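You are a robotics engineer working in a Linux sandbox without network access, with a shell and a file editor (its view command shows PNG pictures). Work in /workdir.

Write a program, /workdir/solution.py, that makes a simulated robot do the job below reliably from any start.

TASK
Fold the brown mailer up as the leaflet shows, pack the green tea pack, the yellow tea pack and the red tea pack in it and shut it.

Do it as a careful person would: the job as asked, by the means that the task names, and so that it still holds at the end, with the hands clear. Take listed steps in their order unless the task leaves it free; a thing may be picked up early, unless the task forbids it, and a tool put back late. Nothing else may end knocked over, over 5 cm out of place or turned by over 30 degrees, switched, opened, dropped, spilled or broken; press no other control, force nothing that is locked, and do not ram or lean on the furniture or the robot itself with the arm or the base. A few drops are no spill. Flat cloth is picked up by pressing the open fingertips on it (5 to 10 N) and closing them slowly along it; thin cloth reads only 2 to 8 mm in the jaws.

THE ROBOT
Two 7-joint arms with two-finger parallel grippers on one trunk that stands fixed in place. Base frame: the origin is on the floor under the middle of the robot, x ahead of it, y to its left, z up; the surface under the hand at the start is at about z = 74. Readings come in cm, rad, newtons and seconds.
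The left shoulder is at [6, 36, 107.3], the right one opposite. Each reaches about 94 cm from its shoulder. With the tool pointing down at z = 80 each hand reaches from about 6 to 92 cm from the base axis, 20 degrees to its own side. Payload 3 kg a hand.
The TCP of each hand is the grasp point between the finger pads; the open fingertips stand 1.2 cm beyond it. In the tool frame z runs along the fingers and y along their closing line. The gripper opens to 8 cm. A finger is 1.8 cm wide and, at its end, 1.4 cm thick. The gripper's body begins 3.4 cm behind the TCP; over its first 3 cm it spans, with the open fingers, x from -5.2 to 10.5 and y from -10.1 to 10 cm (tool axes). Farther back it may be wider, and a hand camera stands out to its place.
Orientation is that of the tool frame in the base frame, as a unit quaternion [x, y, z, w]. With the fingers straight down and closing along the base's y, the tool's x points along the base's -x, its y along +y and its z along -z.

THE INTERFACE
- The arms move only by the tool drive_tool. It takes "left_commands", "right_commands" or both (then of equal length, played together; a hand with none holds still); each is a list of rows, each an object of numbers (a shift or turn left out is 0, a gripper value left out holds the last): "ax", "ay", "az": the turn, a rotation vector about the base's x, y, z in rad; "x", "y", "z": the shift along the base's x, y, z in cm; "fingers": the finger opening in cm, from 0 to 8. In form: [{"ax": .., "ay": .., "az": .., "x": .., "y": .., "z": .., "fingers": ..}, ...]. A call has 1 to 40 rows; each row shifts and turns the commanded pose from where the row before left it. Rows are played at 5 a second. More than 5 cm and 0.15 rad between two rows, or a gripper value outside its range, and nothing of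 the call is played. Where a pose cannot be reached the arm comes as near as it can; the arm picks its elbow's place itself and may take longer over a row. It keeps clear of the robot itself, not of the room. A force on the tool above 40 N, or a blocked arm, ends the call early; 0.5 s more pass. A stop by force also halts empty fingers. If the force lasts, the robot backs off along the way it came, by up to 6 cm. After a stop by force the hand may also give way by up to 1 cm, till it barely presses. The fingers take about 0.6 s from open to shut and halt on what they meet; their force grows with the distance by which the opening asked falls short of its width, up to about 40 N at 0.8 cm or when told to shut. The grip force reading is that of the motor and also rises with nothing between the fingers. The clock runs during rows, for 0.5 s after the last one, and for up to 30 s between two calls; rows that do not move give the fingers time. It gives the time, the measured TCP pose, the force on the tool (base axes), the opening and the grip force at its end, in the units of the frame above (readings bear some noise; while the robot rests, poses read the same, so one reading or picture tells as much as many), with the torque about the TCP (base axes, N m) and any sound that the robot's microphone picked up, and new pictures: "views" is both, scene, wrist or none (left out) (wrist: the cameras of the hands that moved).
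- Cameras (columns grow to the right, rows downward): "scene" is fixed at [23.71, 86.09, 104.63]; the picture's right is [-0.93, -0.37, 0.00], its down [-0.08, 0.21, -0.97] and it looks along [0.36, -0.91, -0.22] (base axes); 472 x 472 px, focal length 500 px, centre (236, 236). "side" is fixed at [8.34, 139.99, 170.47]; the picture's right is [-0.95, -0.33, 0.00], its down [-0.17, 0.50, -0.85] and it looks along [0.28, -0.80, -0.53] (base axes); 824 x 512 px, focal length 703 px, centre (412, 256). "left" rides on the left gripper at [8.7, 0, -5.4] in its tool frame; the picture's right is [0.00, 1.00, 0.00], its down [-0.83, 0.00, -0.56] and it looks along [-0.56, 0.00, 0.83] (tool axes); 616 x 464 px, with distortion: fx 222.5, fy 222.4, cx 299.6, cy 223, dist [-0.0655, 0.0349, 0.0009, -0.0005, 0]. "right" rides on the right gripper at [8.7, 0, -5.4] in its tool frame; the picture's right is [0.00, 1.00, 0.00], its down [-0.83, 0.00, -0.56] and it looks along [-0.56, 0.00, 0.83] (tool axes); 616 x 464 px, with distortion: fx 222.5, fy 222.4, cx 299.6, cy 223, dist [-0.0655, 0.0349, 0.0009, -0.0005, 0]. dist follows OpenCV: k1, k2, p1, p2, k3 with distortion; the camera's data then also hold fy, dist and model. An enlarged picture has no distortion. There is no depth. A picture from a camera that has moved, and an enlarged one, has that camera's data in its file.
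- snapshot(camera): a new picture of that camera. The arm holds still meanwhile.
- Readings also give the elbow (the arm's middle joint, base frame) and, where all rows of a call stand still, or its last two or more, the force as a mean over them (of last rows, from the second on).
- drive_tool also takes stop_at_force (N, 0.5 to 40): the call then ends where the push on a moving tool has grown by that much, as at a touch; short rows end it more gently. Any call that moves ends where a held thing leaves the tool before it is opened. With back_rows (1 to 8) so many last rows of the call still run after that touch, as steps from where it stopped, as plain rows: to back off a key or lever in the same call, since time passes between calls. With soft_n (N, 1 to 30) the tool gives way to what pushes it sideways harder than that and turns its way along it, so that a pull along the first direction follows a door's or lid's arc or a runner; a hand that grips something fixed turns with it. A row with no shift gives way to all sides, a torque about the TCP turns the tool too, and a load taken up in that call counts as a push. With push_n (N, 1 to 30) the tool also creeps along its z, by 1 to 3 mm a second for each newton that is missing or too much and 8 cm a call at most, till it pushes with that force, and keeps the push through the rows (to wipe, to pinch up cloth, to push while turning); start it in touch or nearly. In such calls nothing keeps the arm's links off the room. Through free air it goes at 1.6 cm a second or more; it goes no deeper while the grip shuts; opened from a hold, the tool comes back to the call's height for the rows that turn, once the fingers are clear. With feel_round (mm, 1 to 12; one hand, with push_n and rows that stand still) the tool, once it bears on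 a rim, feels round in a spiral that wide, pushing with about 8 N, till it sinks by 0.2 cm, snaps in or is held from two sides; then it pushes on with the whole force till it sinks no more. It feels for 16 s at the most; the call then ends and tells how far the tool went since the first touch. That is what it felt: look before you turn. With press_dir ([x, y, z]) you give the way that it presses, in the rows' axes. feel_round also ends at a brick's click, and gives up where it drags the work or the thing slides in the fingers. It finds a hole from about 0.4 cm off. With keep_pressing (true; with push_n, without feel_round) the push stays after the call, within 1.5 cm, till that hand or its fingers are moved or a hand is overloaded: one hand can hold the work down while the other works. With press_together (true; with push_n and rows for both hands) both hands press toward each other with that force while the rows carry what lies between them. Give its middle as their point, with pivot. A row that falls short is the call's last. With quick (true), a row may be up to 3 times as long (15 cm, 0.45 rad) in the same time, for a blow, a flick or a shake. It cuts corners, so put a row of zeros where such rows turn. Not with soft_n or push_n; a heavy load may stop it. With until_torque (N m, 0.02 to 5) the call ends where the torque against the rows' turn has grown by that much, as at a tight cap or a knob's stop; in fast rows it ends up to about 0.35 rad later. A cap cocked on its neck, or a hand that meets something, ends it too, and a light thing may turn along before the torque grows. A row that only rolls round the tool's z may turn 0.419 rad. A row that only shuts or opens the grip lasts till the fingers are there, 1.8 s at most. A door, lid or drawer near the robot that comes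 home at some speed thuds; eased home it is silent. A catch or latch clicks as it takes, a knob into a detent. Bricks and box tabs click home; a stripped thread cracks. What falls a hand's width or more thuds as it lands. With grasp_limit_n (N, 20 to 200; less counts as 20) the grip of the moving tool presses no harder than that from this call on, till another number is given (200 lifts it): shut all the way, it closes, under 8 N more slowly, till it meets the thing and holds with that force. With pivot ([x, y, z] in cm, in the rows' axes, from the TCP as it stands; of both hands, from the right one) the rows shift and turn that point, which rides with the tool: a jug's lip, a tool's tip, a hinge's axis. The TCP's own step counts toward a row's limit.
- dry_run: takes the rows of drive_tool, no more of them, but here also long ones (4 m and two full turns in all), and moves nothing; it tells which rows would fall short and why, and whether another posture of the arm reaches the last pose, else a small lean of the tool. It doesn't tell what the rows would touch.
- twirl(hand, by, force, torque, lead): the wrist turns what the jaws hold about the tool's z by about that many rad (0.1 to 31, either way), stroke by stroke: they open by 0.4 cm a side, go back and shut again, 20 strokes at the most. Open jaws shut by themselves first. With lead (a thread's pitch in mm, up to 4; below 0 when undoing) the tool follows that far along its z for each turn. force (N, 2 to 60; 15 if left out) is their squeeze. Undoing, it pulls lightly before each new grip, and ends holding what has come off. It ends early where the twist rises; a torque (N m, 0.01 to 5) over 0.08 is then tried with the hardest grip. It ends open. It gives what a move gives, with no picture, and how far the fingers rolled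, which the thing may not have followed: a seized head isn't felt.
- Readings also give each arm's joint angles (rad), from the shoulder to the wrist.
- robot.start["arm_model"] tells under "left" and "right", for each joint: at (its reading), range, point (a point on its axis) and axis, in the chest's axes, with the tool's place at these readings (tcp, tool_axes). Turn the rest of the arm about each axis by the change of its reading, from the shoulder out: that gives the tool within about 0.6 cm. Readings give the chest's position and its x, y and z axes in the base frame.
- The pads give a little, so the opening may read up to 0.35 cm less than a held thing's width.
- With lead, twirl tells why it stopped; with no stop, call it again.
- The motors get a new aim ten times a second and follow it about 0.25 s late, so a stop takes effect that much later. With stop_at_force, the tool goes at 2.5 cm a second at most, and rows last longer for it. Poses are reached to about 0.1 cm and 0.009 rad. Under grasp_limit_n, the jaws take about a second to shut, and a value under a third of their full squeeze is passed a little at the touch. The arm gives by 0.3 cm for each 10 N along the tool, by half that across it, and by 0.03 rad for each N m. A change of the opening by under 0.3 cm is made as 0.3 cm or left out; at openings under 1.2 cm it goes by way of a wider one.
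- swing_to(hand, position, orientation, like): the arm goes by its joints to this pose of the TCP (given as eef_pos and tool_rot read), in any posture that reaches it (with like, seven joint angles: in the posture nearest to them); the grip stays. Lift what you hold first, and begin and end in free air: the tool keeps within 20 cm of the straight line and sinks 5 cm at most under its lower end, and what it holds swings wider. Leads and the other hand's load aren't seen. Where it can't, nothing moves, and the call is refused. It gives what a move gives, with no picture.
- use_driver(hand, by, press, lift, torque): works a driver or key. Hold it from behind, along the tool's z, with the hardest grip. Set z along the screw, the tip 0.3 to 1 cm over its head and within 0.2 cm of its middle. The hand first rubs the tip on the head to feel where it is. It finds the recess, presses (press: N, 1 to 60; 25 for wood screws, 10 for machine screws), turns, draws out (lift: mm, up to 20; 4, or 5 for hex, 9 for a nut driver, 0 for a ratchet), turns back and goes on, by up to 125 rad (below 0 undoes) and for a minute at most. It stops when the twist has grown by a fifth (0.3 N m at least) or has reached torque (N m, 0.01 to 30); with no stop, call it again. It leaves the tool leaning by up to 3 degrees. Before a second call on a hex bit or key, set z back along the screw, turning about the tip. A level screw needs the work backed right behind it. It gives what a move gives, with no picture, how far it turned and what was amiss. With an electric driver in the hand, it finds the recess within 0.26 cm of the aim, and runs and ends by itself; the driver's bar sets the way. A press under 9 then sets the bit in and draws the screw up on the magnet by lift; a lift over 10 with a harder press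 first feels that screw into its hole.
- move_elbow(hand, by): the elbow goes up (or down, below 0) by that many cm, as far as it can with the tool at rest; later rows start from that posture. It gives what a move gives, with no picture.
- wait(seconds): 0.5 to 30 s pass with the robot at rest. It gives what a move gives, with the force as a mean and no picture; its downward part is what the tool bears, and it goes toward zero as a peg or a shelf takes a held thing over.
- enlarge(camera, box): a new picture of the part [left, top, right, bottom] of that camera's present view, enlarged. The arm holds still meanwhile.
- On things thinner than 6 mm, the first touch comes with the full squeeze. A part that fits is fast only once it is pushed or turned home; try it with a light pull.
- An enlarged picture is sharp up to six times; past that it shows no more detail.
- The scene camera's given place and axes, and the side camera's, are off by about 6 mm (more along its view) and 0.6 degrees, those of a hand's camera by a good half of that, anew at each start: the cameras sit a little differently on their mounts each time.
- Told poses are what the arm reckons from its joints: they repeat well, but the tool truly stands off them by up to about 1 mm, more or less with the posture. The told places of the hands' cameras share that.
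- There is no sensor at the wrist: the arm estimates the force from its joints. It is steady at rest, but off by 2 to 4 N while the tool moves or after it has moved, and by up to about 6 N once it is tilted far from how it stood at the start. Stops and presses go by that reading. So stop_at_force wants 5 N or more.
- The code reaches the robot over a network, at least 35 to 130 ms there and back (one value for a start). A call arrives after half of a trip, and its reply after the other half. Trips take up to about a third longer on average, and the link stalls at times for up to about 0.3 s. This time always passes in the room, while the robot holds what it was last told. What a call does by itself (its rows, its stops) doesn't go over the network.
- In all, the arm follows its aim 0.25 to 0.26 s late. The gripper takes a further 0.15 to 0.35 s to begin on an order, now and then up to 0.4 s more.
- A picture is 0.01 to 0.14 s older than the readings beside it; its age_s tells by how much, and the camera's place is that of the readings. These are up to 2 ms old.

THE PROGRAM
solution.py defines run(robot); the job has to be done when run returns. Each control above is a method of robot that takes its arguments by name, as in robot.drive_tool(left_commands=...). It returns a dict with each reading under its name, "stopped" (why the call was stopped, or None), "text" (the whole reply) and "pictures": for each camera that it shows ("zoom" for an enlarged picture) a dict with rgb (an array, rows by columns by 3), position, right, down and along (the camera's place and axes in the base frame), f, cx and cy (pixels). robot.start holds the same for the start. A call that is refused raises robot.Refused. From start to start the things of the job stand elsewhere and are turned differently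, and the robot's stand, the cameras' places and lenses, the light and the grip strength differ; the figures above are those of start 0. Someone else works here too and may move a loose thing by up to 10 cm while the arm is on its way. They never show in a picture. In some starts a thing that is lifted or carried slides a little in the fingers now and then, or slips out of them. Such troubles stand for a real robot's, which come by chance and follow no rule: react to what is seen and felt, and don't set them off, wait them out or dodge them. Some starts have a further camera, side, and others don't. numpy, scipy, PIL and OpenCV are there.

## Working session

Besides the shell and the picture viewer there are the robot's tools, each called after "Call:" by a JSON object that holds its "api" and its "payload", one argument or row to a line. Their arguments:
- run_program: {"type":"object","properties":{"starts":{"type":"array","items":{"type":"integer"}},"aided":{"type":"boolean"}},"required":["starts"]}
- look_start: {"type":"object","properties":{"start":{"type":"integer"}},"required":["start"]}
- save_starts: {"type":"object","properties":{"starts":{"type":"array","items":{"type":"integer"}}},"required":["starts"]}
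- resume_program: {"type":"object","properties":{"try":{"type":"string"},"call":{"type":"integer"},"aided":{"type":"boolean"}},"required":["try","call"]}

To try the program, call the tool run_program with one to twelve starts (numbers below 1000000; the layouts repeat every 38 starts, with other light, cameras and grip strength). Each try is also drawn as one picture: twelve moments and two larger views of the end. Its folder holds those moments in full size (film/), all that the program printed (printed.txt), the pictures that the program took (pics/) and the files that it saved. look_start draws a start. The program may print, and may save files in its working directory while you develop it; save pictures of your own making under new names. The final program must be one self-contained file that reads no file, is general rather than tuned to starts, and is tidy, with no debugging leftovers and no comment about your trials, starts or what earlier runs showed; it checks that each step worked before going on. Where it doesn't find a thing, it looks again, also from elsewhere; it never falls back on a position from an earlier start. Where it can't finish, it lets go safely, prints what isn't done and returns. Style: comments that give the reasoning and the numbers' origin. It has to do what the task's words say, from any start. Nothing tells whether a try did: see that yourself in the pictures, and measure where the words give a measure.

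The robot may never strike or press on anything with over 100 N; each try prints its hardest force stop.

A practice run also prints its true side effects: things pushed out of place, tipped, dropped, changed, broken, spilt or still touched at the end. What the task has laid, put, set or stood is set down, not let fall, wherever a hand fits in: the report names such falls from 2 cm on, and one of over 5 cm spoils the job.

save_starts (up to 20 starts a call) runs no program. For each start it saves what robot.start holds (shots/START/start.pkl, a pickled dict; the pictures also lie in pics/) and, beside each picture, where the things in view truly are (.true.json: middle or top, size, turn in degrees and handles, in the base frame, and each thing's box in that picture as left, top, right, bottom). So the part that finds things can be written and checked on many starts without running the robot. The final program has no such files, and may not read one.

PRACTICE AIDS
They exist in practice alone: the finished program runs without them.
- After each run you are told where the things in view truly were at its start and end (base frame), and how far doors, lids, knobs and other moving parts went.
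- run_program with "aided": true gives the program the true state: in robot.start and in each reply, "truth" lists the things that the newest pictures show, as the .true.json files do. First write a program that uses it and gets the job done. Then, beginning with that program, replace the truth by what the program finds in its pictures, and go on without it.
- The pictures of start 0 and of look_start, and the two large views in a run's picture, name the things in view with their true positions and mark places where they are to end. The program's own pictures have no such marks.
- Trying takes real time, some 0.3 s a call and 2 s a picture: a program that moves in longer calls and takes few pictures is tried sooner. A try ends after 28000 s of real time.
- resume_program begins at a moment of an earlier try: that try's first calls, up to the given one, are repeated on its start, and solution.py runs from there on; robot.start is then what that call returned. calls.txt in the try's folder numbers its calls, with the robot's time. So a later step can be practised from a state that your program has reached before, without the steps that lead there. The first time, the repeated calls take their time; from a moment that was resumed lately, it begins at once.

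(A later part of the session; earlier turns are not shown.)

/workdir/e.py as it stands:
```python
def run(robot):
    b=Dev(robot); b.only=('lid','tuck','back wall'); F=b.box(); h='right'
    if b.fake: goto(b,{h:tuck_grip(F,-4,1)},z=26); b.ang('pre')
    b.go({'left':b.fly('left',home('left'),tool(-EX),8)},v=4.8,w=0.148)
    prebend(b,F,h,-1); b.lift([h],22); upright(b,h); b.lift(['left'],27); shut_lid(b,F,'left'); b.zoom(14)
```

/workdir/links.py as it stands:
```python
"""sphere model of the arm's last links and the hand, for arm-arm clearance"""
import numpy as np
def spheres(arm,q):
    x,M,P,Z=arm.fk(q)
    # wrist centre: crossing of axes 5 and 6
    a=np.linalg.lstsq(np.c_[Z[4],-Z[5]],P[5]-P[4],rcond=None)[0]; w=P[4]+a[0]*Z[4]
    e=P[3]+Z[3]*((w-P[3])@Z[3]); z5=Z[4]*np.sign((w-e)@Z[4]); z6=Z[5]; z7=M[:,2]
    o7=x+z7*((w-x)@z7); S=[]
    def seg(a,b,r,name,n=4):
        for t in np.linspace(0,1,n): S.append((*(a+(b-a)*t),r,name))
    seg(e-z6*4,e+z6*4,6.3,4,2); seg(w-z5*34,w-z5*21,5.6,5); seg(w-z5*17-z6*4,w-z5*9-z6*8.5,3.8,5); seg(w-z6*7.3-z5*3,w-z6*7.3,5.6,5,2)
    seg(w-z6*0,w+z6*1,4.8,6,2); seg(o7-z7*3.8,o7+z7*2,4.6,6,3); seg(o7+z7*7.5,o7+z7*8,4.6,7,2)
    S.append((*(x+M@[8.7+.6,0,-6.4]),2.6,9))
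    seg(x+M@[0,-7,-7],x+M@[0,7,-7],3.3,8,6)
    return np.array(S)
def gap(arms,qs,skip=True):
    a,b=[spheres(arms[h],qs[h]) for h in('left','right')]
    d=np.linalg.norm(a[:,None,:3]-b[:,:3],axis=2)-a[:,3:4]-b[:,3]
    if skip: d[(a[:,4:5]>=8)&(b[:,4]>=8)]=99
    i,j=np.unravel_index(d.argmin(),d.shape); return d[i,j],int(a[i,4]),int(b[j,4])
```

```bash
cd /workdir; ls; wc -l core.py model.py dev.py stages.py e.py; cat core.py
```

```text
core.py
dev.py
e.py
fake.py
fl.py
kin.py
lg.py
lib0.py
links.py
log.txt
m1.png
m2.png
mk
model.py
mont.py
pics
pm.py
runs
scan.py
shots
solution.py
stages.py
start0
summ.py
t.py
vis.py
  117 core.py
    1 model.py
   43 dev.py
  169 stages.py
    5 e.py
  335 total
import numpy as np
from scipy.spatial.transform import Rotation as Rot
TABLE=74.0
HANDS=('left','right')
def A(*v): return np.array(v,float)
def unit(v): v=np.asarray(v,float); return v/np.linalg.norm(v)
def sind(a): return np.sin(np.radians(a))
def cosd(a): return np.cos(np.radians(a))
def turn(axis,deg): return Rot.from_rotvec(unit(axis)*np.radians(deg))
EX,EY,EZ=np.eye(3)
def tool(cam,lean=0,toward=None):
    """fingers down, camera toward cam, then the wrist leaned by so many degrees toward a level direction"""
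    x=unit(cam); R=Rot.from_matrix(np.c_[x,np.cross(-EZ,x),-EZ])
    return R if not lean else turn(np.cross(EZ,cam if toward is None else toward),lean)*R
def steps(a,b,d): return np.linspace(a,b,1+max(1,int(np.ceil(abs(b-a)/d))))
TIP=(0,0,1.2)
class Frame:
    def __init__(s,p,R): s.p=np.asarray(p,float); s.R=R
    @staticmethod
    def flat(x,y,yaw): return Frame((x,y,TABLE),turn(EZ,yaw))
    @property
    def yaw(s): v=s.R.apply(EX); return np.degrees(np.arctan2(v[1],v[0]))
    def __call__(s,q): return s.p+s.R.apply(q)
    def local(s,q): return s.R.inv().apply(np.asarray(q,float)-s.p)
    def at(s,point,R,off=TIP,g=None):
        R=s.R*R; return (s(point)-R.apply(off),R,g)
    def about(s,point,axis,deg):
        R=s.R*turn(axis,deg); return Frame(s(point)-R.apply(point),R)
class Trouble(Exception): pass
def rod(k,t):
    K=np.array([[0,-k[2],k[1]],[k[2],0,-k[0]],[-k[1],k[0],0]]); return np.eye(3)+np.sin(t)*K+(1-np.cos(t))*K@K
class Arm:
    def __init__(s,start,h):
        m=start['arm_model'][h]; c=np.array(start['chest position']); C=np.array(start['chest axes']).T
        s.q0=np.array(m['at']); s.lim=np.array(m['range']); s.pt=np.array(m['point'])@C.T+c; s.ax=np.array(m['axis'])@C.T
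        s.ax/=np.linalg.norm(s.ax,axis=1)[:,None]
        s.tcp=C@m['tcp']+c; s.R0=C@np.array(m['tool_axes']).T
    def fk(s,q):
        R=np.eye(3); t=np.zeros(3); P=[]; Z=[]
        for i in range(7):
            p=R@s.pt[i]+t; z=R@s.ax[i]; P.append(p); Z.append(z)
            Q=rod(z,q[i]-s.q0[i]); R=Q@R; t=Q@(t-p)+p
        return R@s.tcp+t,R@s.R0,np.array(P),np.array(Z)
    def ik(s,p,R,q,it=50,ns=0.15):
        R=R.as_matrix(); q=np.array(q,float); mid=s.lim.mean(1); half=(s.lim[:,1]-s.lim[:,0])/2
        for k in range(it):
            x,M,P,Z=s.fk(q)
            e=np.r_[(p-x)/30,Rot.from_matrix(R@M.T).as_rotvec()]
            J=np.r_[np.cross(Z,x-P).T/30,Z.T]
            Ji=J.T@np.linalg.inv(J@J.T+1e-4*np.eye(6))
            u=(q-mid)/half
            dq=Ji@e+(np.eye(7)-Ji@J)@(-ns*(u**5*2+0.15*u))*(k<it-3)
            q=np.clip(q+dq*min(1,0.35/max(1e-9,abs(dq).max())),*s.lim.T)
        x,M,P,Z=s.fk(q)
        err=max(np.linalg.norm(p-x),30*Rot.from_matrix(R@M.T).magnitude())
        return q,(np.minimum(q-s.lim[:,0],s.lim[:,1]-q).min() if err<0.3 else -err)
class Bot:
    def __init__(s,robot,start=None):
        s.robot=robot; s.r=robot.start; s.n=0
        s.arm={h:Arm(start or robot.start,h) for h in HANDS}
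        s.aim={h:s.pose(h) for h in HANDS}
    def pose(s,h): return np.array(s.r[h+'_eef_pos'],float),Rot.from_quat(s.r[h+'_tool_rot'])
    def force(s,h): return np.array(s.r[h+'_wrist_force'])
    def joints(s,h): return np.array(s.r[h+'_joint angles'])
    def call(s,name,**k):
        s.n+=1; r=getattr(s.robot,name)(**k)
        if 'left_eef_pos' in r: s.r=r
        return r
    def wait(s,t): s.call('wait',seconds=t)
    def rewind(s,h,p,R,start=None):
        """rotation vector from the present aim to R that keeps joint 7 in its range"""
        p0,R0=s.aim[h]; base=s.arm[h].pt[0]; side=1 if h=='left' else -1
        z0,z1=R0.apply(EZ),R.apply(EZ); ax=np.cross(z0,z1); n=np.linalg.norm(ax)
        swing=Rot.from_rotvec(ax/n*np.arctan2(n,z0@z1)) if n>1e-6 else Rot.identity()
        twist=((swing*R0).inv()*R).as_rotvec()[2]
        az=lambda q:np.arctan2(q[1]-base[1],q[0]-base[0])
        q7=s.joints(h)[6]-side*(twist+az(p)-az(p0 if start is None else start))
        k=np.round((q7-s.arm[h].lim[6].mean())/(2*np.pi))
        return swing,twist+side*2*np.pi*k
    def fly(s,h,p,R,g=None,start=None):
        """waypoints of a free move to (p,R) that turn the wrist the way its range allows"""
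        p0,R0=s.aim[h]; swing,twist=s.rewind(h,p,R,start); n=1+int(abs(twist)/0.8)
        return [(p0+(p-p0)*t,Rot.from_rotvec(swing.as_rotvec()*t)*R0*Rot.from_rotvec([0,0,twist*t]),g) for t in np.arange(1,n+1)/n]
    def go(s,ways,v=3.0,w=0.13,rest=1,**k):
        W={h:(x if isinstance(x,list) else [x]) for h,x in ways.items()}
        rows={h:[] for h in W}; cur={h:s.aim[h] for h in W}
        for i in range(max(len(x) for x in W.values())):
            n=1; seg={}
            for h in W:
                t=W[h][min(i,len(W[h])-1)]
                p=cur[h][0] if t[0] is None else np.asarray(t[0],float); R=cur[h][1] if t[1] is None else t[1]
                dp=p-cur[h][0]; dr=(R*cur[h][1].inv()).as_rotvec()
                n=max(n,int(np.ceil(np.linalg.norm(dp)/v-1e-6)),int(np.ceil(np.linalg.norm(dr)/w-1e-6)))
                seg[h]=(dp,dr,t[2] if len(t)>2 else None); cur[h]=(p,R)
            for h,(dp,dr,g) in seg.items():
                row=dict(zip(('x','y','z','ax','ay','az'),map(float,np.r_[dp,dr]/n)))
                if g is not None: row['fingers']=float(np.clip(g,0,8))
                rows[h]+=[dict(row) for _ in range(n)]
        for h in W: rows[h]+=[{'x':0.0}]*rest
        N=len(rows[h])
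        for i in range(0,N,40):
            r=s.call('drive_tool',**{h+'_commands':rows[h][i:i+40] for h in W},**k)
            if r['stopped']:
                for h in HANDS: s.aim[h]=s.pose(h)
                return s.failed(r['stopped'])
            short=[h for h in W if h+' hand out of reach' in r['text']]
            if short:
                s.failed([l for l in r['text'].split('\n') if 'out of reach' in l])
                if i+40>=N:
                    for h in short:
                        if np.linalg.norm(s.pose(h)[0]-cur[h][0])>0.5 or (s.pose(h)[1]*cur[h][1].inv()).magnitude()>0.03: cur[h]=s.pose(h)
        s.aim.update(cur)
        return True
    def failed(s,why): print('  !!',s.n,str(why)[:170]); return False
    def lift(s,hands,z,g=None):
        return s.go({h:(A(*s.aim[h][0][:2],max(TABLE+z,s.aim[h][0][2])),None,g) for h in hands})
    def grip(s,h,g,rest=4): return s.go({h:(None,None,g)},rest=rest)
```

```bash
cd /workdir; cat stages.py
```

```text
HY=5.91; HX=9.83; EAR=9.48; T2=0.15
def hand(s): return 'right' if s>0 else 'left'
def other(h): return HANDS[h=='left']
def home(h): return A(48,34 if h=='left' else -34,98)
def edge_of(R,d,r):
    """tool point of the fingertip edge that lies r from the closing centre toward d"""
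    return (0,r*np.sign(R.apply(EY)@d),1.2)
def goto(b,ways,z=14,via=None):
    """up, over and down to the waypoints; a wrist that must turn far does so at its home"""
    b.lift(list(ways),z); W={}
    for h,(p,R,g) in ways.items():
        top=A(p[0],p[1],max(p[2],TABLE+z)); W[h]=[]
        if abs(b.rewind(h,top,R)[1])>0.5 if via is None else via:
            keep=b.aim[h]; b.aim[h]=(home(h),keep[1]); W[h]=[(home(h),keep[1])]+b.fly(h,home(h),R,g,keep[0])+[(top,R,g)]; b.aim[h]=keep
        else: W[h]=b.fly(h,top,R,g)
    n=max(map(len,W.values())); b.go({h:w[:1]*(n-len(w))+w for h,w in W.items()},v=4.8,w=0.148)
    return b.go(ways)
def park(b,hands,z=20):
    b.lift(hands,z); b.go({h:(home(h),None) for h in hands},v=4.8)
    b.go({h:b.fly(h,home(h),tool(-EX),8) for h in hands},w=0.148)
def hold_pose(F,X,Y,cam,z): return F.at((X,Y,z),tool(cam),TIP,8)
def press(b,h,F,X,Y,cam): b.go({h:hold_pose(F,X,Y,cam,0.02)},v=0.4,rest=2)
class Flap:
    """a finger's back at the free edge of a flap that lies flat"""
    def __init__(s,F,hinge,out,L,cam,g=0):
        s.F=F; s.hinge=A(*hinge,0); s.out=A(*out,0); s.L=L; s.cam=cam; s.dz=0; s.g=g
    def at(s,r,z,lean=-2,g=None,face=1.35):
        g=s.g if g is None else g
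        return s.F.at(s.hinge+s.out*r+EZ*(z+s.dz),tool(s.cam,lean,s.out),edge_of(tool(s.cam),-s.out,face+g/2),g)
    def arc(s,a,r,lean): return s.at(r*cosd(a)+T2*sind(a),T2+r*sind(a)-T2*cosd(a),lean)
    def ready(s): return s.at(s.L+0.7,1.0)
def edge_lift(b,h,f,up,squeeze=0.25,gain=0.08):
    b.go({h:f.at(f.L+0.7,-0.1)},v=0.3,rest=2)
    f.dz+=b.pose(h)[0][2]-f.at(0,0)[0][2]-0.03
    b.go({h:[f.at(f.L+0.7,0.1),f.at(f.L+0.6,0)]})
    b.go({h:f.at(f.L-squeeze,0)},v=0.12)
    b.go({h:[f.at(np.sqrt(f.L**2-z*z)-squeeze-gain*min(z,3),z) for z in steps(0,up,0.4)[1:]]}); b.ang('lifted',h)
def fold_ear(b,F,sx,sy,h,cam=-1,hcam=-1):
    hh=other(h); f=Flap(F,(sx*EAR,sy*8.3),(sx,0),5.47,cam*EY); spot=(-11.6*sx,0,hcam*EY)
    goto(b,{hh:hold_pose(F,*spot,1.5),h:f.ready()},z=9); press(b,hh,F,*spot)
    edge_lift(b,h,f,2.5)
    b.go({h:[f.arc(a,np.interp(a,[32,90],[5.0,4.3]),np.interp(a,[32,90],[-2,10])) for a in steps(32,158,6)]}); b.wait(4); b.ang('ear over',h)
    b.go({h:[f.arc(a,4.3,10) for a in steps(158,78,10)]+[f.at(2.5,8,10)]}); b.lift([hh],9); b.ang('ear rest',h)
def drag(b,h,F,G,pose,centre=(0,5,0)):
    """slide the pinched blank from frame F to G; pose(frame) gives the hand's waypoint"""
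    dy=(G.yaw-F.yaw+180)%360-180; c0,c1=F(centre),G(centre); way=[]
    for t in steps(0,1,1/max(abs(dy)/5,np.linalg.norm(c1-c0)/1.5,1)):
        R=turn(EZ,F.yaw+dy*t); way.append(pose(Frame(c0+(c1-c0)*t-R.apply(centre),R)))
    b.go({h:way},rest=2)
def wall(F,sy,th): return F.about((0,sy*HY,T2),sy*EX,th)
def ear_grip(F,sx,sy,lean,th=0,back=0,g=None,cam=-1):
    """jaws on a standing ear whose wall is at angle th; lean is toward the wall's free edge"""
    return wall(F,sy,th).at((sx*EAR,sy*(HY+2.6),T2+4.1),tool(cam*EY,lean,sy*EY),(0,0,0.3+back),g)
def take_ear(b,h,*a,z=14,**k):
    goto(b,{h:ear_grip(*a,back=3.5,g=5,**k)},z); b.go({h:ear_grip(*a,**k)},v=1.5); b.grip(h,0)
def leave_ear(b,h,*a,**k):
    b.grip(h,4); b.go({h:ear_grip(*a,back=4,**k)},v=1.5)
def wall_grip(F,sx,th,r,g=None,tilt=0):
    """jaws on the end of the front wall, the pads r up from its hinge"""
    return wall(F,-1,th).at((sx*8.05,-HY-r,T2),turn(EX,90-tilt)*tool(sx*EX),(0,0,0.3),g)
DEEP=2.2
def front_up(b,F,s):
    h,hh=hand(s),hand(-s)
    take_ear(b,h,F,s,-1,22); b.go({h:[ear_grip(F,s,-1,22,a) for a in steps(0,66,5)]}); b.ang('front 66',h)
def hand_over(b,F,s):
    h,hh=hand(s),hand(-s)
    goto(b,{hh:wall_grip(F,-s,65,9,2)}); b.go({hh:wall_grip(F,-s,65,DEEP)},v=1.0); b.grip(hh,0)
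    leave_ear(b,h,F,s,-1,22,66); b.lift([h],14); b.go({hh:[wall_grip(F,-s,a,DEEP) for a in steps(65,83,4)]}); b.ang('front 83')
def back_up(b,F,s):
    h,hh=hand(s),hand(-s)
    take_ear(b,h,F,s,1,38); b.go({h:[ear_grip(F,s,1,38,a) for a in steps(0,58,5)]}); b.wait(4)
    b.go({h:[ear_grip(F,s,1,38,a) for a in steps(58,30,5)]}); b.grip(h,2.5); b.ang('back rest',h)
    th=b.now('back wall')
    b.go({h:ear_grip(F,s,1,68,th)}); b.grip(h,0); b.go({h:[ear_grip(F,s,1,68,a) for a in steps(th,92,4)]}); b.ang('back 92')
def trap(b,F,s):
    h,hh=hand(s),hand(-s)
    b.go({hh:wall_grip(F,-s,95,DEEP-0.1)},w=0.05,rest=2)
    leave_ear(b,h,F,s,1,68,92); b.lift([h],14); b.ang('held')
def roll_side(b,F,s):
    h=hand(s); f=Flap(F,(s*HX,-0.5),(s,0),12.07,-EY,6.0)
    goto(b,{h:f.ready()}); edge_lift(b,h,f,4.0)
    b.go({h:[f.arc(a,np.interp(a,[20,45],[11.5,10.7]),np.interp(a,[20,40,70,90],[-2,22,22,12])) for a in steps(20,88,4)]},v=1.0); b.ang('up',h)
    def over(th,lean): return f.at(-0.5+4.4*cosd(th)+T2*sind(th),5.95+4.4*sind(th)-T2*cosd(th),lean)
    b.go({h:[over(a,np.interp(a,[90,150],[12,0])) for a in steps(90,180,8)]},v=1.0); b.ang('level',h)
    def jaws(g,z,r): return F.at((s*(HX+r),-0.5,z),tool(-EY),TIP,g)
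    b.go({h:[jaws(6,4.5,-0.6),jaws(6,3.2,-0.34),jaws(6,2.6,-0.34)]},v=0.5); b.ang('down',h)
def lock_side(b,F,s):
    h=hand(s)
    def pad(X,z): return F.at((s*(X+1.5),-0.5,z),tool(-EY),TIP)
    b.grip(h,3); b.go({h:pad(7.8,1.8)},v=0.3)
    b.go({h:pad(10.4,2.25)},v=0.15,rest=2); side(b,'out',h)
    b.go({h:pad(10.1,0.7)},v=0.12,rest=2); side(b,'low',h)
    b.go({h:pad(8.8,0.65)},v=0.07,rest=2); side(b,'drawn',h)
    b.go({h:pad(8.5,2.6)},v=0.3); b.grip(h,6); b.lift([h],14); b.ang('off')
def front_grip(F,sx,back=0,g=None): return F.at((sx*7.2,-HY,3.9),tool(sx*EX,10),(0,0,back),g)
def second_holder(b,F,s):
    h,hh=hand(s),hand(-s)
    goto(b,{h:front_grip(F,s,5,3)}); b.go({h:front_grip(F,s)},v=1.0); b.grip(h,0)
    b.grip(hh,3); b.lift([hh],14); b.ang('second holder')
def gate(F,h): return F((27 if h=='right' else -27,-2,13.2))
def take_pack(b,h,P,yaw):
    d=A(-sind(yaw),cosd(yaw),0); p=A(P[0],P[1],TABLE+1.55+1.2); out=(p-b.arm[h].pt[0])*[1,1,0]; far=np.linalg.norm(out); out/=far
    R=min((tool(d),tool(-d)),key=lambda R:abs(b.rewind(h,p,R)[1])); up=A(0,0,1)
    if far>77:
        L=turn(np.cross(out,EZ),np.clip((far-76)*2.5,0,20))*R; q=p-out*(far-72)
        goto(b,{h:(p+4*up,L,8)},z=8,via=False); b.go({h:(p,L)},v=1); b.grip(h,0); b.go({h:[(p+0.8*up,L),(q+0.8*up,L),(q+0.2*up,L)]},v=1.5); b.grip(h,8); p=q
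    goto(b,{h:(p+4*up,R,8)},z=7,via=False); b.go({h:(p,R)},v=1); b.grip(h,0); b.lift([h],8); print('pack',b.r[h+'_opening'])
def in_box(F,X,z,g=None): return F.at((X,-0.1,z),tool(-EY),TIP,g)
def put_pack(b,h,F,X,to=None):
    b.go({h:b.fly(h,gate(F,h),in_box(F,0,0)[1])}); b.go({h:in_box(F,X,9)}); b.go({h:in_box(F,X,2.1)},v=1)
    if to is not None: X=to; b.go({h:in_box(F,X,2.1)},v=0.4)
    b.go({h:in_box(F,X,1.85)},v=0.2); b.grip(h,4.5); b.go({h:in_box(F,X,4.5)},v=1)
def push_packs(b,h,F):
    b.grip(h,0); b.go({h:[in_box(F,3.9,4.5),in_box(F,3.9,1.9)]},v=1.5); b.go({h:in_box(F,1.7,1.9)},v=0.4); b.go({h:in_box(F,2.5,1.9)})
def pack_all(b,F):
    def P(c): t=b.T[c+' tea pack']; return t['centre'],t['yaw']
    def show(): G=b.box(); b.ang(); print(G.p,G.yaw,[(G.local(P(c)[0]).round(1),P(c)[1]) for c in('green','yellow','red')]); return G
    take_pack(b,'left',*P('green')); put_pack(b,'left',F,-4.1); b.lift(['left'],12); park(b,['left']); F=show()
    take_pack(b,'right',*P('yellow')); put_pack(b,'right',F,1.8,0); push_packs(b,'right',F); b.lift(['right'],12); b.go({'right':(gate(F,'right'),None)}); F=show()
    take_pack(b,'right',*P('red')); put_pack(b,'right',F,4.15); b.lift(['right'],12); park(b,['right']); show()
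LID=A(0,HY,5.94); WING=8.72; LIDL=11.44
def lid_frame(F,lam=0): return F.about(LID,EX,lam)
def tuck_frame(F,lam,t): return lid_frame(F,lam).about(LID+[0,0,LIDL],EX,t)
def tuck_grip(F,X,cam,lam=0,t=0,back=0,g=None): return tuck_frame(F,lam,t).at(LID+[X,0,LIDL+3.9],tool(cam*EX),(0,0,back),g)
def fold_wing(b,F,s):
    h,hh=hand(s),hand(-s); R=tool(-s*EX,85,s*EX); G=3.4
    def pad(x,y,g=None): return F.at(LID+[s*(WING+x),y+G/2,6.3],R,TIP,g)
    goto(b,{hh:tuck_grip(F,4*s,-s,back=4,g=6)},z=26); b.go({hh:tuck_grip(F,4*s,-s)},v=1.5); b.grip(hh,0); b.go({hh:tuck_grip(F,4*s,-s,back=-0.1)})
    b.go({h:b.fly(h,*pad(14,3,G))},v=4.8,w=0.148); b.go({h:pad(3.9,2.3)}); b.ang('ready')
    arc=lambda w,r,y0:pad(r*cosd(w)+T2*sind(w),y0-r*sind(w)+T2*cosd(w))
    b.go({h:[arc(w,np.interp(w,[0,40],[3.9,4.3]),1.35) for w in steps(0,45,7)]},v=1); b.ang('45')
    b.go({h:[arc(w,4.3,1.35) for w in steps(45,90,7)]},v=1); b.ang('90')
    b.go({h:[pad(-1.4,-2.8),pad(-2.9,-2.15)]},v=0.6); b.ang('138')
    b.grip(h,1.2); b.wait(4); b.ang('squeezed'); print(b.r[h+'_opening'])
    b.grip(h,G); b.go({h:[pad(-1.4,-2.8),pad(1.5,-2.95)]},v=0.6); b.go({h:pad(14,-1)}); b.ang('rest')
def leave_tuck(b,h): b.grip(h,6); b.lift([h],27); b.go({h:(home(h)+[0,0,3],None)},v=4.8)
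def upright(b,h): b.go({h:b.fly(h,home(h),tool(-EX),8)},v=4.8,w=0.148)
def path(*pts,d=5):
    return [tuple(np.add(a,np.subtract(c,a)*t)) for a,c in zip(pts,pts[1:]) for t in steps(0,1,d/max(1e-3,np.abs(np.subtract(c,a)).max()))[1:]]
def backstop(F,gap,g=None): return F.at((0,HY+T2+gap,5.1),turn(EY,22)*tool(EY,22),(-0.9,0,1.2),g)
def place_backstop(b,F,h):
    p,R,_=backstop(F,3); side=F.R.apply(EX)
    b.go({h:b.fly(h,p+side*25+[0,0,9],R,0)},v=4.8,w=0.148); b.go({h:[(p+side*10+[0,0,3],R),(p,R)]}); b.go({h:backstop(F,0)},v=0.5)
def prebend(b,F,h,s):
    G=Frame(F.p-[0,0,0.35],F.R)
    b.go({h:[tuck_grip(G,4*s,-s,*a) for a in [(0,0)]+path((0,0),(0,50))]}); b.wait(3); b.ang('prebent')
    b.go({h:[tuck_grip(G,4*s,-s,*a) for a in path((0,50),(0,28))]}); b.grip(h,5); b.go({h:tuck_grip(F,4*s,-s,0,28,5)}); b.ang('left')
def corner(F,h,lam,t,lean=0,up=0,out=0):
    """shut fingers as a wall in front of the tuck and the palm as a roof over it"""
    T=tuck_frame(Frame((0,0,0),Rot.identity()),lam,t); P=np.array([T(LID+[0,y,LIDL+r]) for r in np.linspace(0,5.16,27) for y in(T2,-T2)]+[lid_frame(Frame((0,0,0),Rot.identity()),lam)(LID+[0,T2,LIDL])])
    L=turn(EX,lean); P=L.inv().apply(P); z=P[:,2].max()-4.6+up; P=P[P[:,2]>=z-0.05]
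    y=(P[:,1]-np.interp(P[:,2]-z,[0,1.5,1.8,4.25],[1.35,1.43,1.5,2.48])).min()-out
    return F.at(L.apply((0,y,z)),L*tool(EX if h=='right' else -EX))
def on_ridge(F,h,lam):
    p=lid_frame(F,lam)(LID+[0,T2,LIDL]); return (p+F.R.apply((0,-7.9,-3.4)),F.R*tool(-EX))
def shut_lid(b,F,h):
    def run(*P):
        for a,c in zip(P,P[1:]): b.go({h:[corner(F,h,*x) for x in path(a,c,d=3)]},v=0.8,rest=2); b.ang(str(c))
    b.grip(h,0); b.go({h:b.fly(h,*corner(F,h,2,25,0,2.5,1.5))}); b.go({h:corner(F,h,2,25,0,0.3,0.5)},v=0.6)
    run((2,25,0,0,.5),(4,60,0,0,.5),(4,98,12,0,.5)); b.wait(3); run((4,98,12,0,.5),(32,58,0,0,.3))
    b.go({h:[on_ridge(F,h,a) for a in steps(32,68,3)]},v=0.8); b.ang('ridge')
    b.go({h:corner(F,h,68,57,12,0,0.5)},v=0.5); b.ang('lean')
    place_backstop(b,F,other(h)); b.ang('stop')
    run((68,57,12,0,.5),(67,62,12,0,0),(63,85,14,0,-.1),(58,110,18,0,-.3),(65,110,18,0,-.3))
    b.zoom(14)
    b.go({h:[corner(F,h,65,110,18,0,0.8),corner(F,h,72,100,12,0,1.0)]},v=0.3); b.ang('in')
    hh=other(h); p,R=b.aim[hh]; b.go({hh:[(p+F.R.apply((0,2,0)),R),(p+F.R.apply((22,3,8)),R)]})
    b.go({h:[F.at((0,-9.1,3),tool(-EX)),F.at((0,-9.1,1.45),tool(-EX))]},v=0.5,rest=2); b.ang('down'); b.wait(3)
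    b.lift([h],12); b.wait(5); b.ang('free')
```

```bash
cd /workdir; cat model.py dev.py e.py; cat fake.py
```

```text
MODEL={'arm_model': {'left': {'at': [0.37367, 0.06423, 0.11956, 2.22652, -0.01012, 0.85102, 0.49864], 'range': [[-2.86234, 2.86234], [-1.72788, 1.72788], [-2.86234, 2.86234], [0.10472, 3.03687], [-2.86234, 2.86234], [-0.57596, 3.12414], [-3.64774, 2.07694]], 'point': [[6.0, 36.0, 0.0], [6.0, 36.0, 0.0], [7.89, 35.26, 31.53], [15.14, 31.36, 31.01], [45.3, 14.99, 11.91], [45.3, 14.99, 11.91], [53.03, 10.77, 1.21]], 'axis': [[0.0, 0.0, -1.0], [0.3651, 0.931, 0.0], [-0.0598, 0.0234, -0.9979], [0.4732, 0.8809, -0.0077], [-0.6602, 0.3604, 0.659], [0.4791, 0.8778, -0.0001], [-0.0001, 0.0002, 1.0]], 'slides': [False, False, False, False, False, False, False], 'tcp': [53.03, 10.77, -8.79], 'tool_axes': [[-1.0, 0.0009, -0.0001], [0.0009, 1.0, -0.0002], [0.0001, -0.0002, -1.0]]}, 'right': {'at': [0.03072, -0.53425, 0.02688, 2.66966, 0.01571, 1.00583, 0.04573], 'range': [[-2.86234, 2.86234], [-1.72788, 1.72788], [-2.86234, 2.86234], [0.10472, 3.03687], [-2.86234, 2.86234], [-0.57596, 3.12414], [-3.64774, 2.07694]], 'point': [[6.0, -36.0, 0.0], [6.0, -36.0, 0.0], [-10.09, -36.49, 27.2], [-3.0, -36.05, 31.4], [33.81, -34.25, 17.82], [33.81, -34.25, 17.82], [42.61, -33.86, 7.12]], 'axis': [[0.0, 0.0, 1.0], [-0.0307, 0.9995, 0.0], [-0.509, -0.0157, 0.8606], [-0.0539, 0.9985, -0.0137], [0.8439, 0.0382, -0.5351], [-0.0455, 0.999, -0.0004], [0.0003, -0.0004, -1.0]], 'slides': [False, False, False, False, False, False, False], 'tcp': [42.61, -33.86, -2.88], 'tool_axes': [[-1.0, 0.0002, -0.0003], [0.0002, 1.0, -0.0004], [0.0003, -0.0004, -1.0]]}}, 'chest position': [-0.01, -0.01, 107.3], 'chest axes': [[1.0, -0.0002, 0.0], [0.0002, 1.0, 0.0], [0.0, 0.0, 1.0]]}
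import pickle,os
class Dev(Bot):
    only=None
    def __init__(s,robot):
        s.T={}; Bot.__init__(s,robot,robot.start if 'arm_model' in robot.start else MODEL); s.upd(robot.start); s.fake=type(robot).__name__=='Fake'
    def upd(s,r):
        tr=r.get('truth')
        if isinstance(tr,dict): tr=tr.get('things',tr)
        for t in tr or []: s.T[t['name']]=dict(t,n=s.n)
    def call(s,name,**k):
        r=Bot.call(s,name,**k); s.upd(r)
        with open('log.txt','a') as f: f.write('#### %d %s\n%s\n'%(s.n,name,r['text']))
        for l in r['text'].split('\n'):
            if 'sound' in l or 'click' in l or 'heard' in l: print('  ~',s.n,l[:120])
        return r
    def ang(s,tag='',cam=('left','right'),F=True):
        if s.fake: s.robot.mark(tag); return
        n0=s.n+1
        for c in ([cam] if isinstance(cam,str) else cam): s.call('snapshot',camera=c)
        o=[''.join(w[0] for w in n.split()[2:]).upper()+'=%.0f'%t['now'] for n,t in sorted(s.T.items()) if 'now' in t and t['n']>=n0 and abs(t['now'])>0.6 and (not s.only or any(k in n for k in s.only))]
        m=s.T['brown mailer']
        print('[%d]'%s.n,tag,' '.join(o),'|',*m['centre'],m['yaw'],m['tilt'],*(('L',s.force('left').round().astype(int),'R',s.force('right').round().astype(int)) if F else ()))
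    def now(s,name): return s.T['brown mailer '+name]['now'] if not s.fake else 30
    def zoom(s,half=24,cam='side',at=None):
        if s.fake: return
        c=s.call('snapshot',camera=cam)['pictures'][cam] if not hasattr(s,'cam_'+cam) else getattr(s,'cam_'+cam); setattr(s,'cam_'+cam,c)
        d=(A(*s.T['brown mailer']['centre'])+[0,0,6] if at is None else at)-c['position']; z=d@c['along']; u=c['cx']+c['f']*(d@c['right'])/z; v=c['cy']+c['f']*(d@c['down'])/z; r=c['f']*half/z
        H,W=c['rgb'].shape[:2]; s.call('enlarge',camera=cam,box=[int(max(0,u-r)),int(max(0,v-r*.75)),int(min(W,u+r)),int(min(H,v+r*.75))])
    def box(s,guess=None):
        if s.fake: return guess or s.robot.box
        s.call('snapshot',camera='side'); m=s.T['brown mailer']; yaw=m['yaw']
        P={n:A(*t['pivot']) for n,t in s.T.items() if 'pivot' in t and t['n']==s.n}
        for k in('outer wall',):
            if 'brown mailer left '+k in P and 'brown mailer right '+k in P:
                d=P['brown mailer right '+k]-P['brown mailer left '+k]; yaw+=np.clip((np.degrees(np.arctan2(d[1],d[0]))-yaw+180)%360-180,-.5,.5)
        return Frame.flat(m['centre'][0],m['centre'][1],yaw)
def side(b,tag,h='right',cam=None):
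    b.call('snapshot',camera=cam or h); a,t,c=[b.now(h+' '+n) for n in('outer wall','wall top','inner wall')]
    X=9.83+5.8*cosd(a)+.68*cosd(a+t)+5.76*cosd(a+t+c); Z=.15+5.8*sind(a)+.68*sind(a+t)+5.76*sind(a+t+c)-.16
    print('[%d]'%b.n,tag,a,t,c,'tab %.2f %.2f'%(X,Z),'open',b.r[h+'_opening'],b.r[h+'_finger_force'],'tip %.2f'%(b.pose(h)[0][2]-75.2),b.force(h).round())
def shot(b,h,P,half):
    c=b.call('snapshot',camera=h)['pictures'][h]; d=P-c['position']; z=d@c['along']; u=c['cx']+c['f']*(d@c['right'])/z; v=c['cy']+c['f']*(d@c['down'])/z; r=c['f']*half/z
    b.call('enlarge',camera=h,box=[int(u-r),int(v-r*.75),int(u+r),int(v+r*.75)])
def run(robot):
    b=Dev(robot); b.only=('lid','tuck','back wall'); F=b.box(); h='right'
    if b.fake: goto(b,{h:tuck_grip(F,-4,1)},z=26); b.ang('pre')
    b.go({'left':b.fly('left',home('left'),tool(-EX),8)},v=4.8,w=0.148)
    prebend(b,F,h,-1); b.lift([h],22); upright(b,h); b.lift(['left'],27); shut_lid(b,F,'left'); b.zoom(14)
"""kinematic stand-in: reports joint margins and hand clearances between marks"""
import numpy as np,pickle,sys
from core import *
from links import gap
def hand_boxes(g):
    B=[(A(0,0,-6.9),A(3.1,10.1,3.5),None),(A(-4.05,0,-6.1),A(1.15,1.7,1.9),None),(A(0,0,-19),A(4.2,4.2,8.6),None),
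       (A(8.7+.56*1.15,0,-5.4-.83*1.15),A(2.1,2.1,1.15),turn(EY,-34).as_matrix()),(A(6,0,-9),A(3,.6,.6),None)]
    for s in(1,-1):
        B+=[(A(0,s*(g/2+.68),.3),A(.9,.68,.9),None),(A(0,s*(g/2+1.2),-1.3),A(.95,.8,.7),None),(A(0,s*(g/2+1.4),-2.7),A(1.05,1.1,.7),None)]
    return B
def pts(B):
    o=[]
    for c,h,M in B:
        G=np.stack(np.meshgrid(*[np.linspace(-x,x,2+int(x*1.5)) for x in h]),-1).reshape(-1,3); G=G[(abs(G)>h-1e-6).sum(1)>=2]
        o.append(c+(G if M is None else G@M.T))
    return np.vstack(o)
def sdf(B,P):
    d=[]
    for c,h,M in B:
        q=abs((P-c) if M is None else (P-c)@M)-h; d.append(np.linalg.norm(np.maximum(q,0),axis=1)+np.minimum(q.max(1),0))
    return np.min(d,0)
class Fake:
    def __init__(s,box,n=26):
        s.box=box; s.start=pickle.load(open('/workdir/shots/%d/start.pkl'%n,'rb')); s.arm={h:Arm(s.start,h) for h in HANDS}
        s.p={h:(A(*s.start[h+'_eef_pos']),Rot.from_quat(s.start[h+'_tool_rot'])) for h in HANDS}; s.g={h:8 for h in HANDS}; s.q={h:s.arm[h].q0 for h in HANDS}; s.reset(); s.t=0
    def reset(s): s.m={'left':(9,0),'right':(9,0),'hh':99,'ww':99,'z':99}
    def mark(s,tag):
        m=s.m; print('%-14s'%tag,'L %.2f j%d R %.2f j%d'%(*m['left'],*m['right']),'hand-hand %.1f links %.1f body-z %.1f t=%.0f'%(m['hh'],m['ww'],m['z'],s.t)); s.reset()
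    def reply(s):
        r={'stopped':None,'text':''}
        for h in HANDS: r.update({h+'_eef_pos':s.p[h][0],h+'_tool_rot':s.p[h][1].as_quat(),h+'_wrist_force':np.zeros(3),h+'_torque':0,h+'_joint angles':s.q[h],h+'_opening':s.g[h]})
        return r
    def wait(s,seconds): s.t+=seconds; return s.reply()
    def drive_tool(s,**k):
        R={h:k[h+'_commands'] for h in HANDS if h+'_commands' in k}
        for i in range(len(next(iter(R.values())))):
            s.t+=.2
            for h in R:
                r=R[h][i]; d=A(*[r.get(a,0) for a in('x','y','z','ax','ay','az')]); s.g[h]=r.get('fingers',s.g[h])
                if not d.any(): continue
                s.p[h]=(s.p[h][0]+d[:3],Rot.from_rotvec(d[3:])*s.p[h][1])
                s.q[h],m=s.arm[h].ik(*s.p[h],s.q[h],8); L=s.arm[h].lim
                s.m[h]=min(s.m[h],(m,1+int(np.minimum(s.q[h]-L[:,0],L[:,1]-s.q[h]).argmin())))
                s.m['z']=min(s.m['z'],(s.p[h][1].apply(pts(hand_boxes(0)[:5]))+s.p[h][0])[:,2].min()-TABLE)
            (a,Ra),(b,Rb)=s.p['left'],s.p['right']
            if np.linalg.norm(a-b)<60:
                Ba,Bb=hand_boxes(s.g['left']),hand_boxes(s.g['right'])
                s.m['hh']=min(s.m['hh'],sdf(Bb,Rb.inv().apply(Ra.apply(pts(Ba))+a-b)).min(),sdf(Ba,Ra.inv().apply(Rb.apply(pts(Bb))+b-a)).min())
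                s.m['ww']=min(s.m['ww'],gap(s.arm,s.q)[0])
        s.t+=.5
        return s.reply()
if __name__=='__main__':
    G={}; exec(open('solution.py').read(),G); G['run'](Fake(Frame.flat(*map(float,sys.argv[1:4]))))
```

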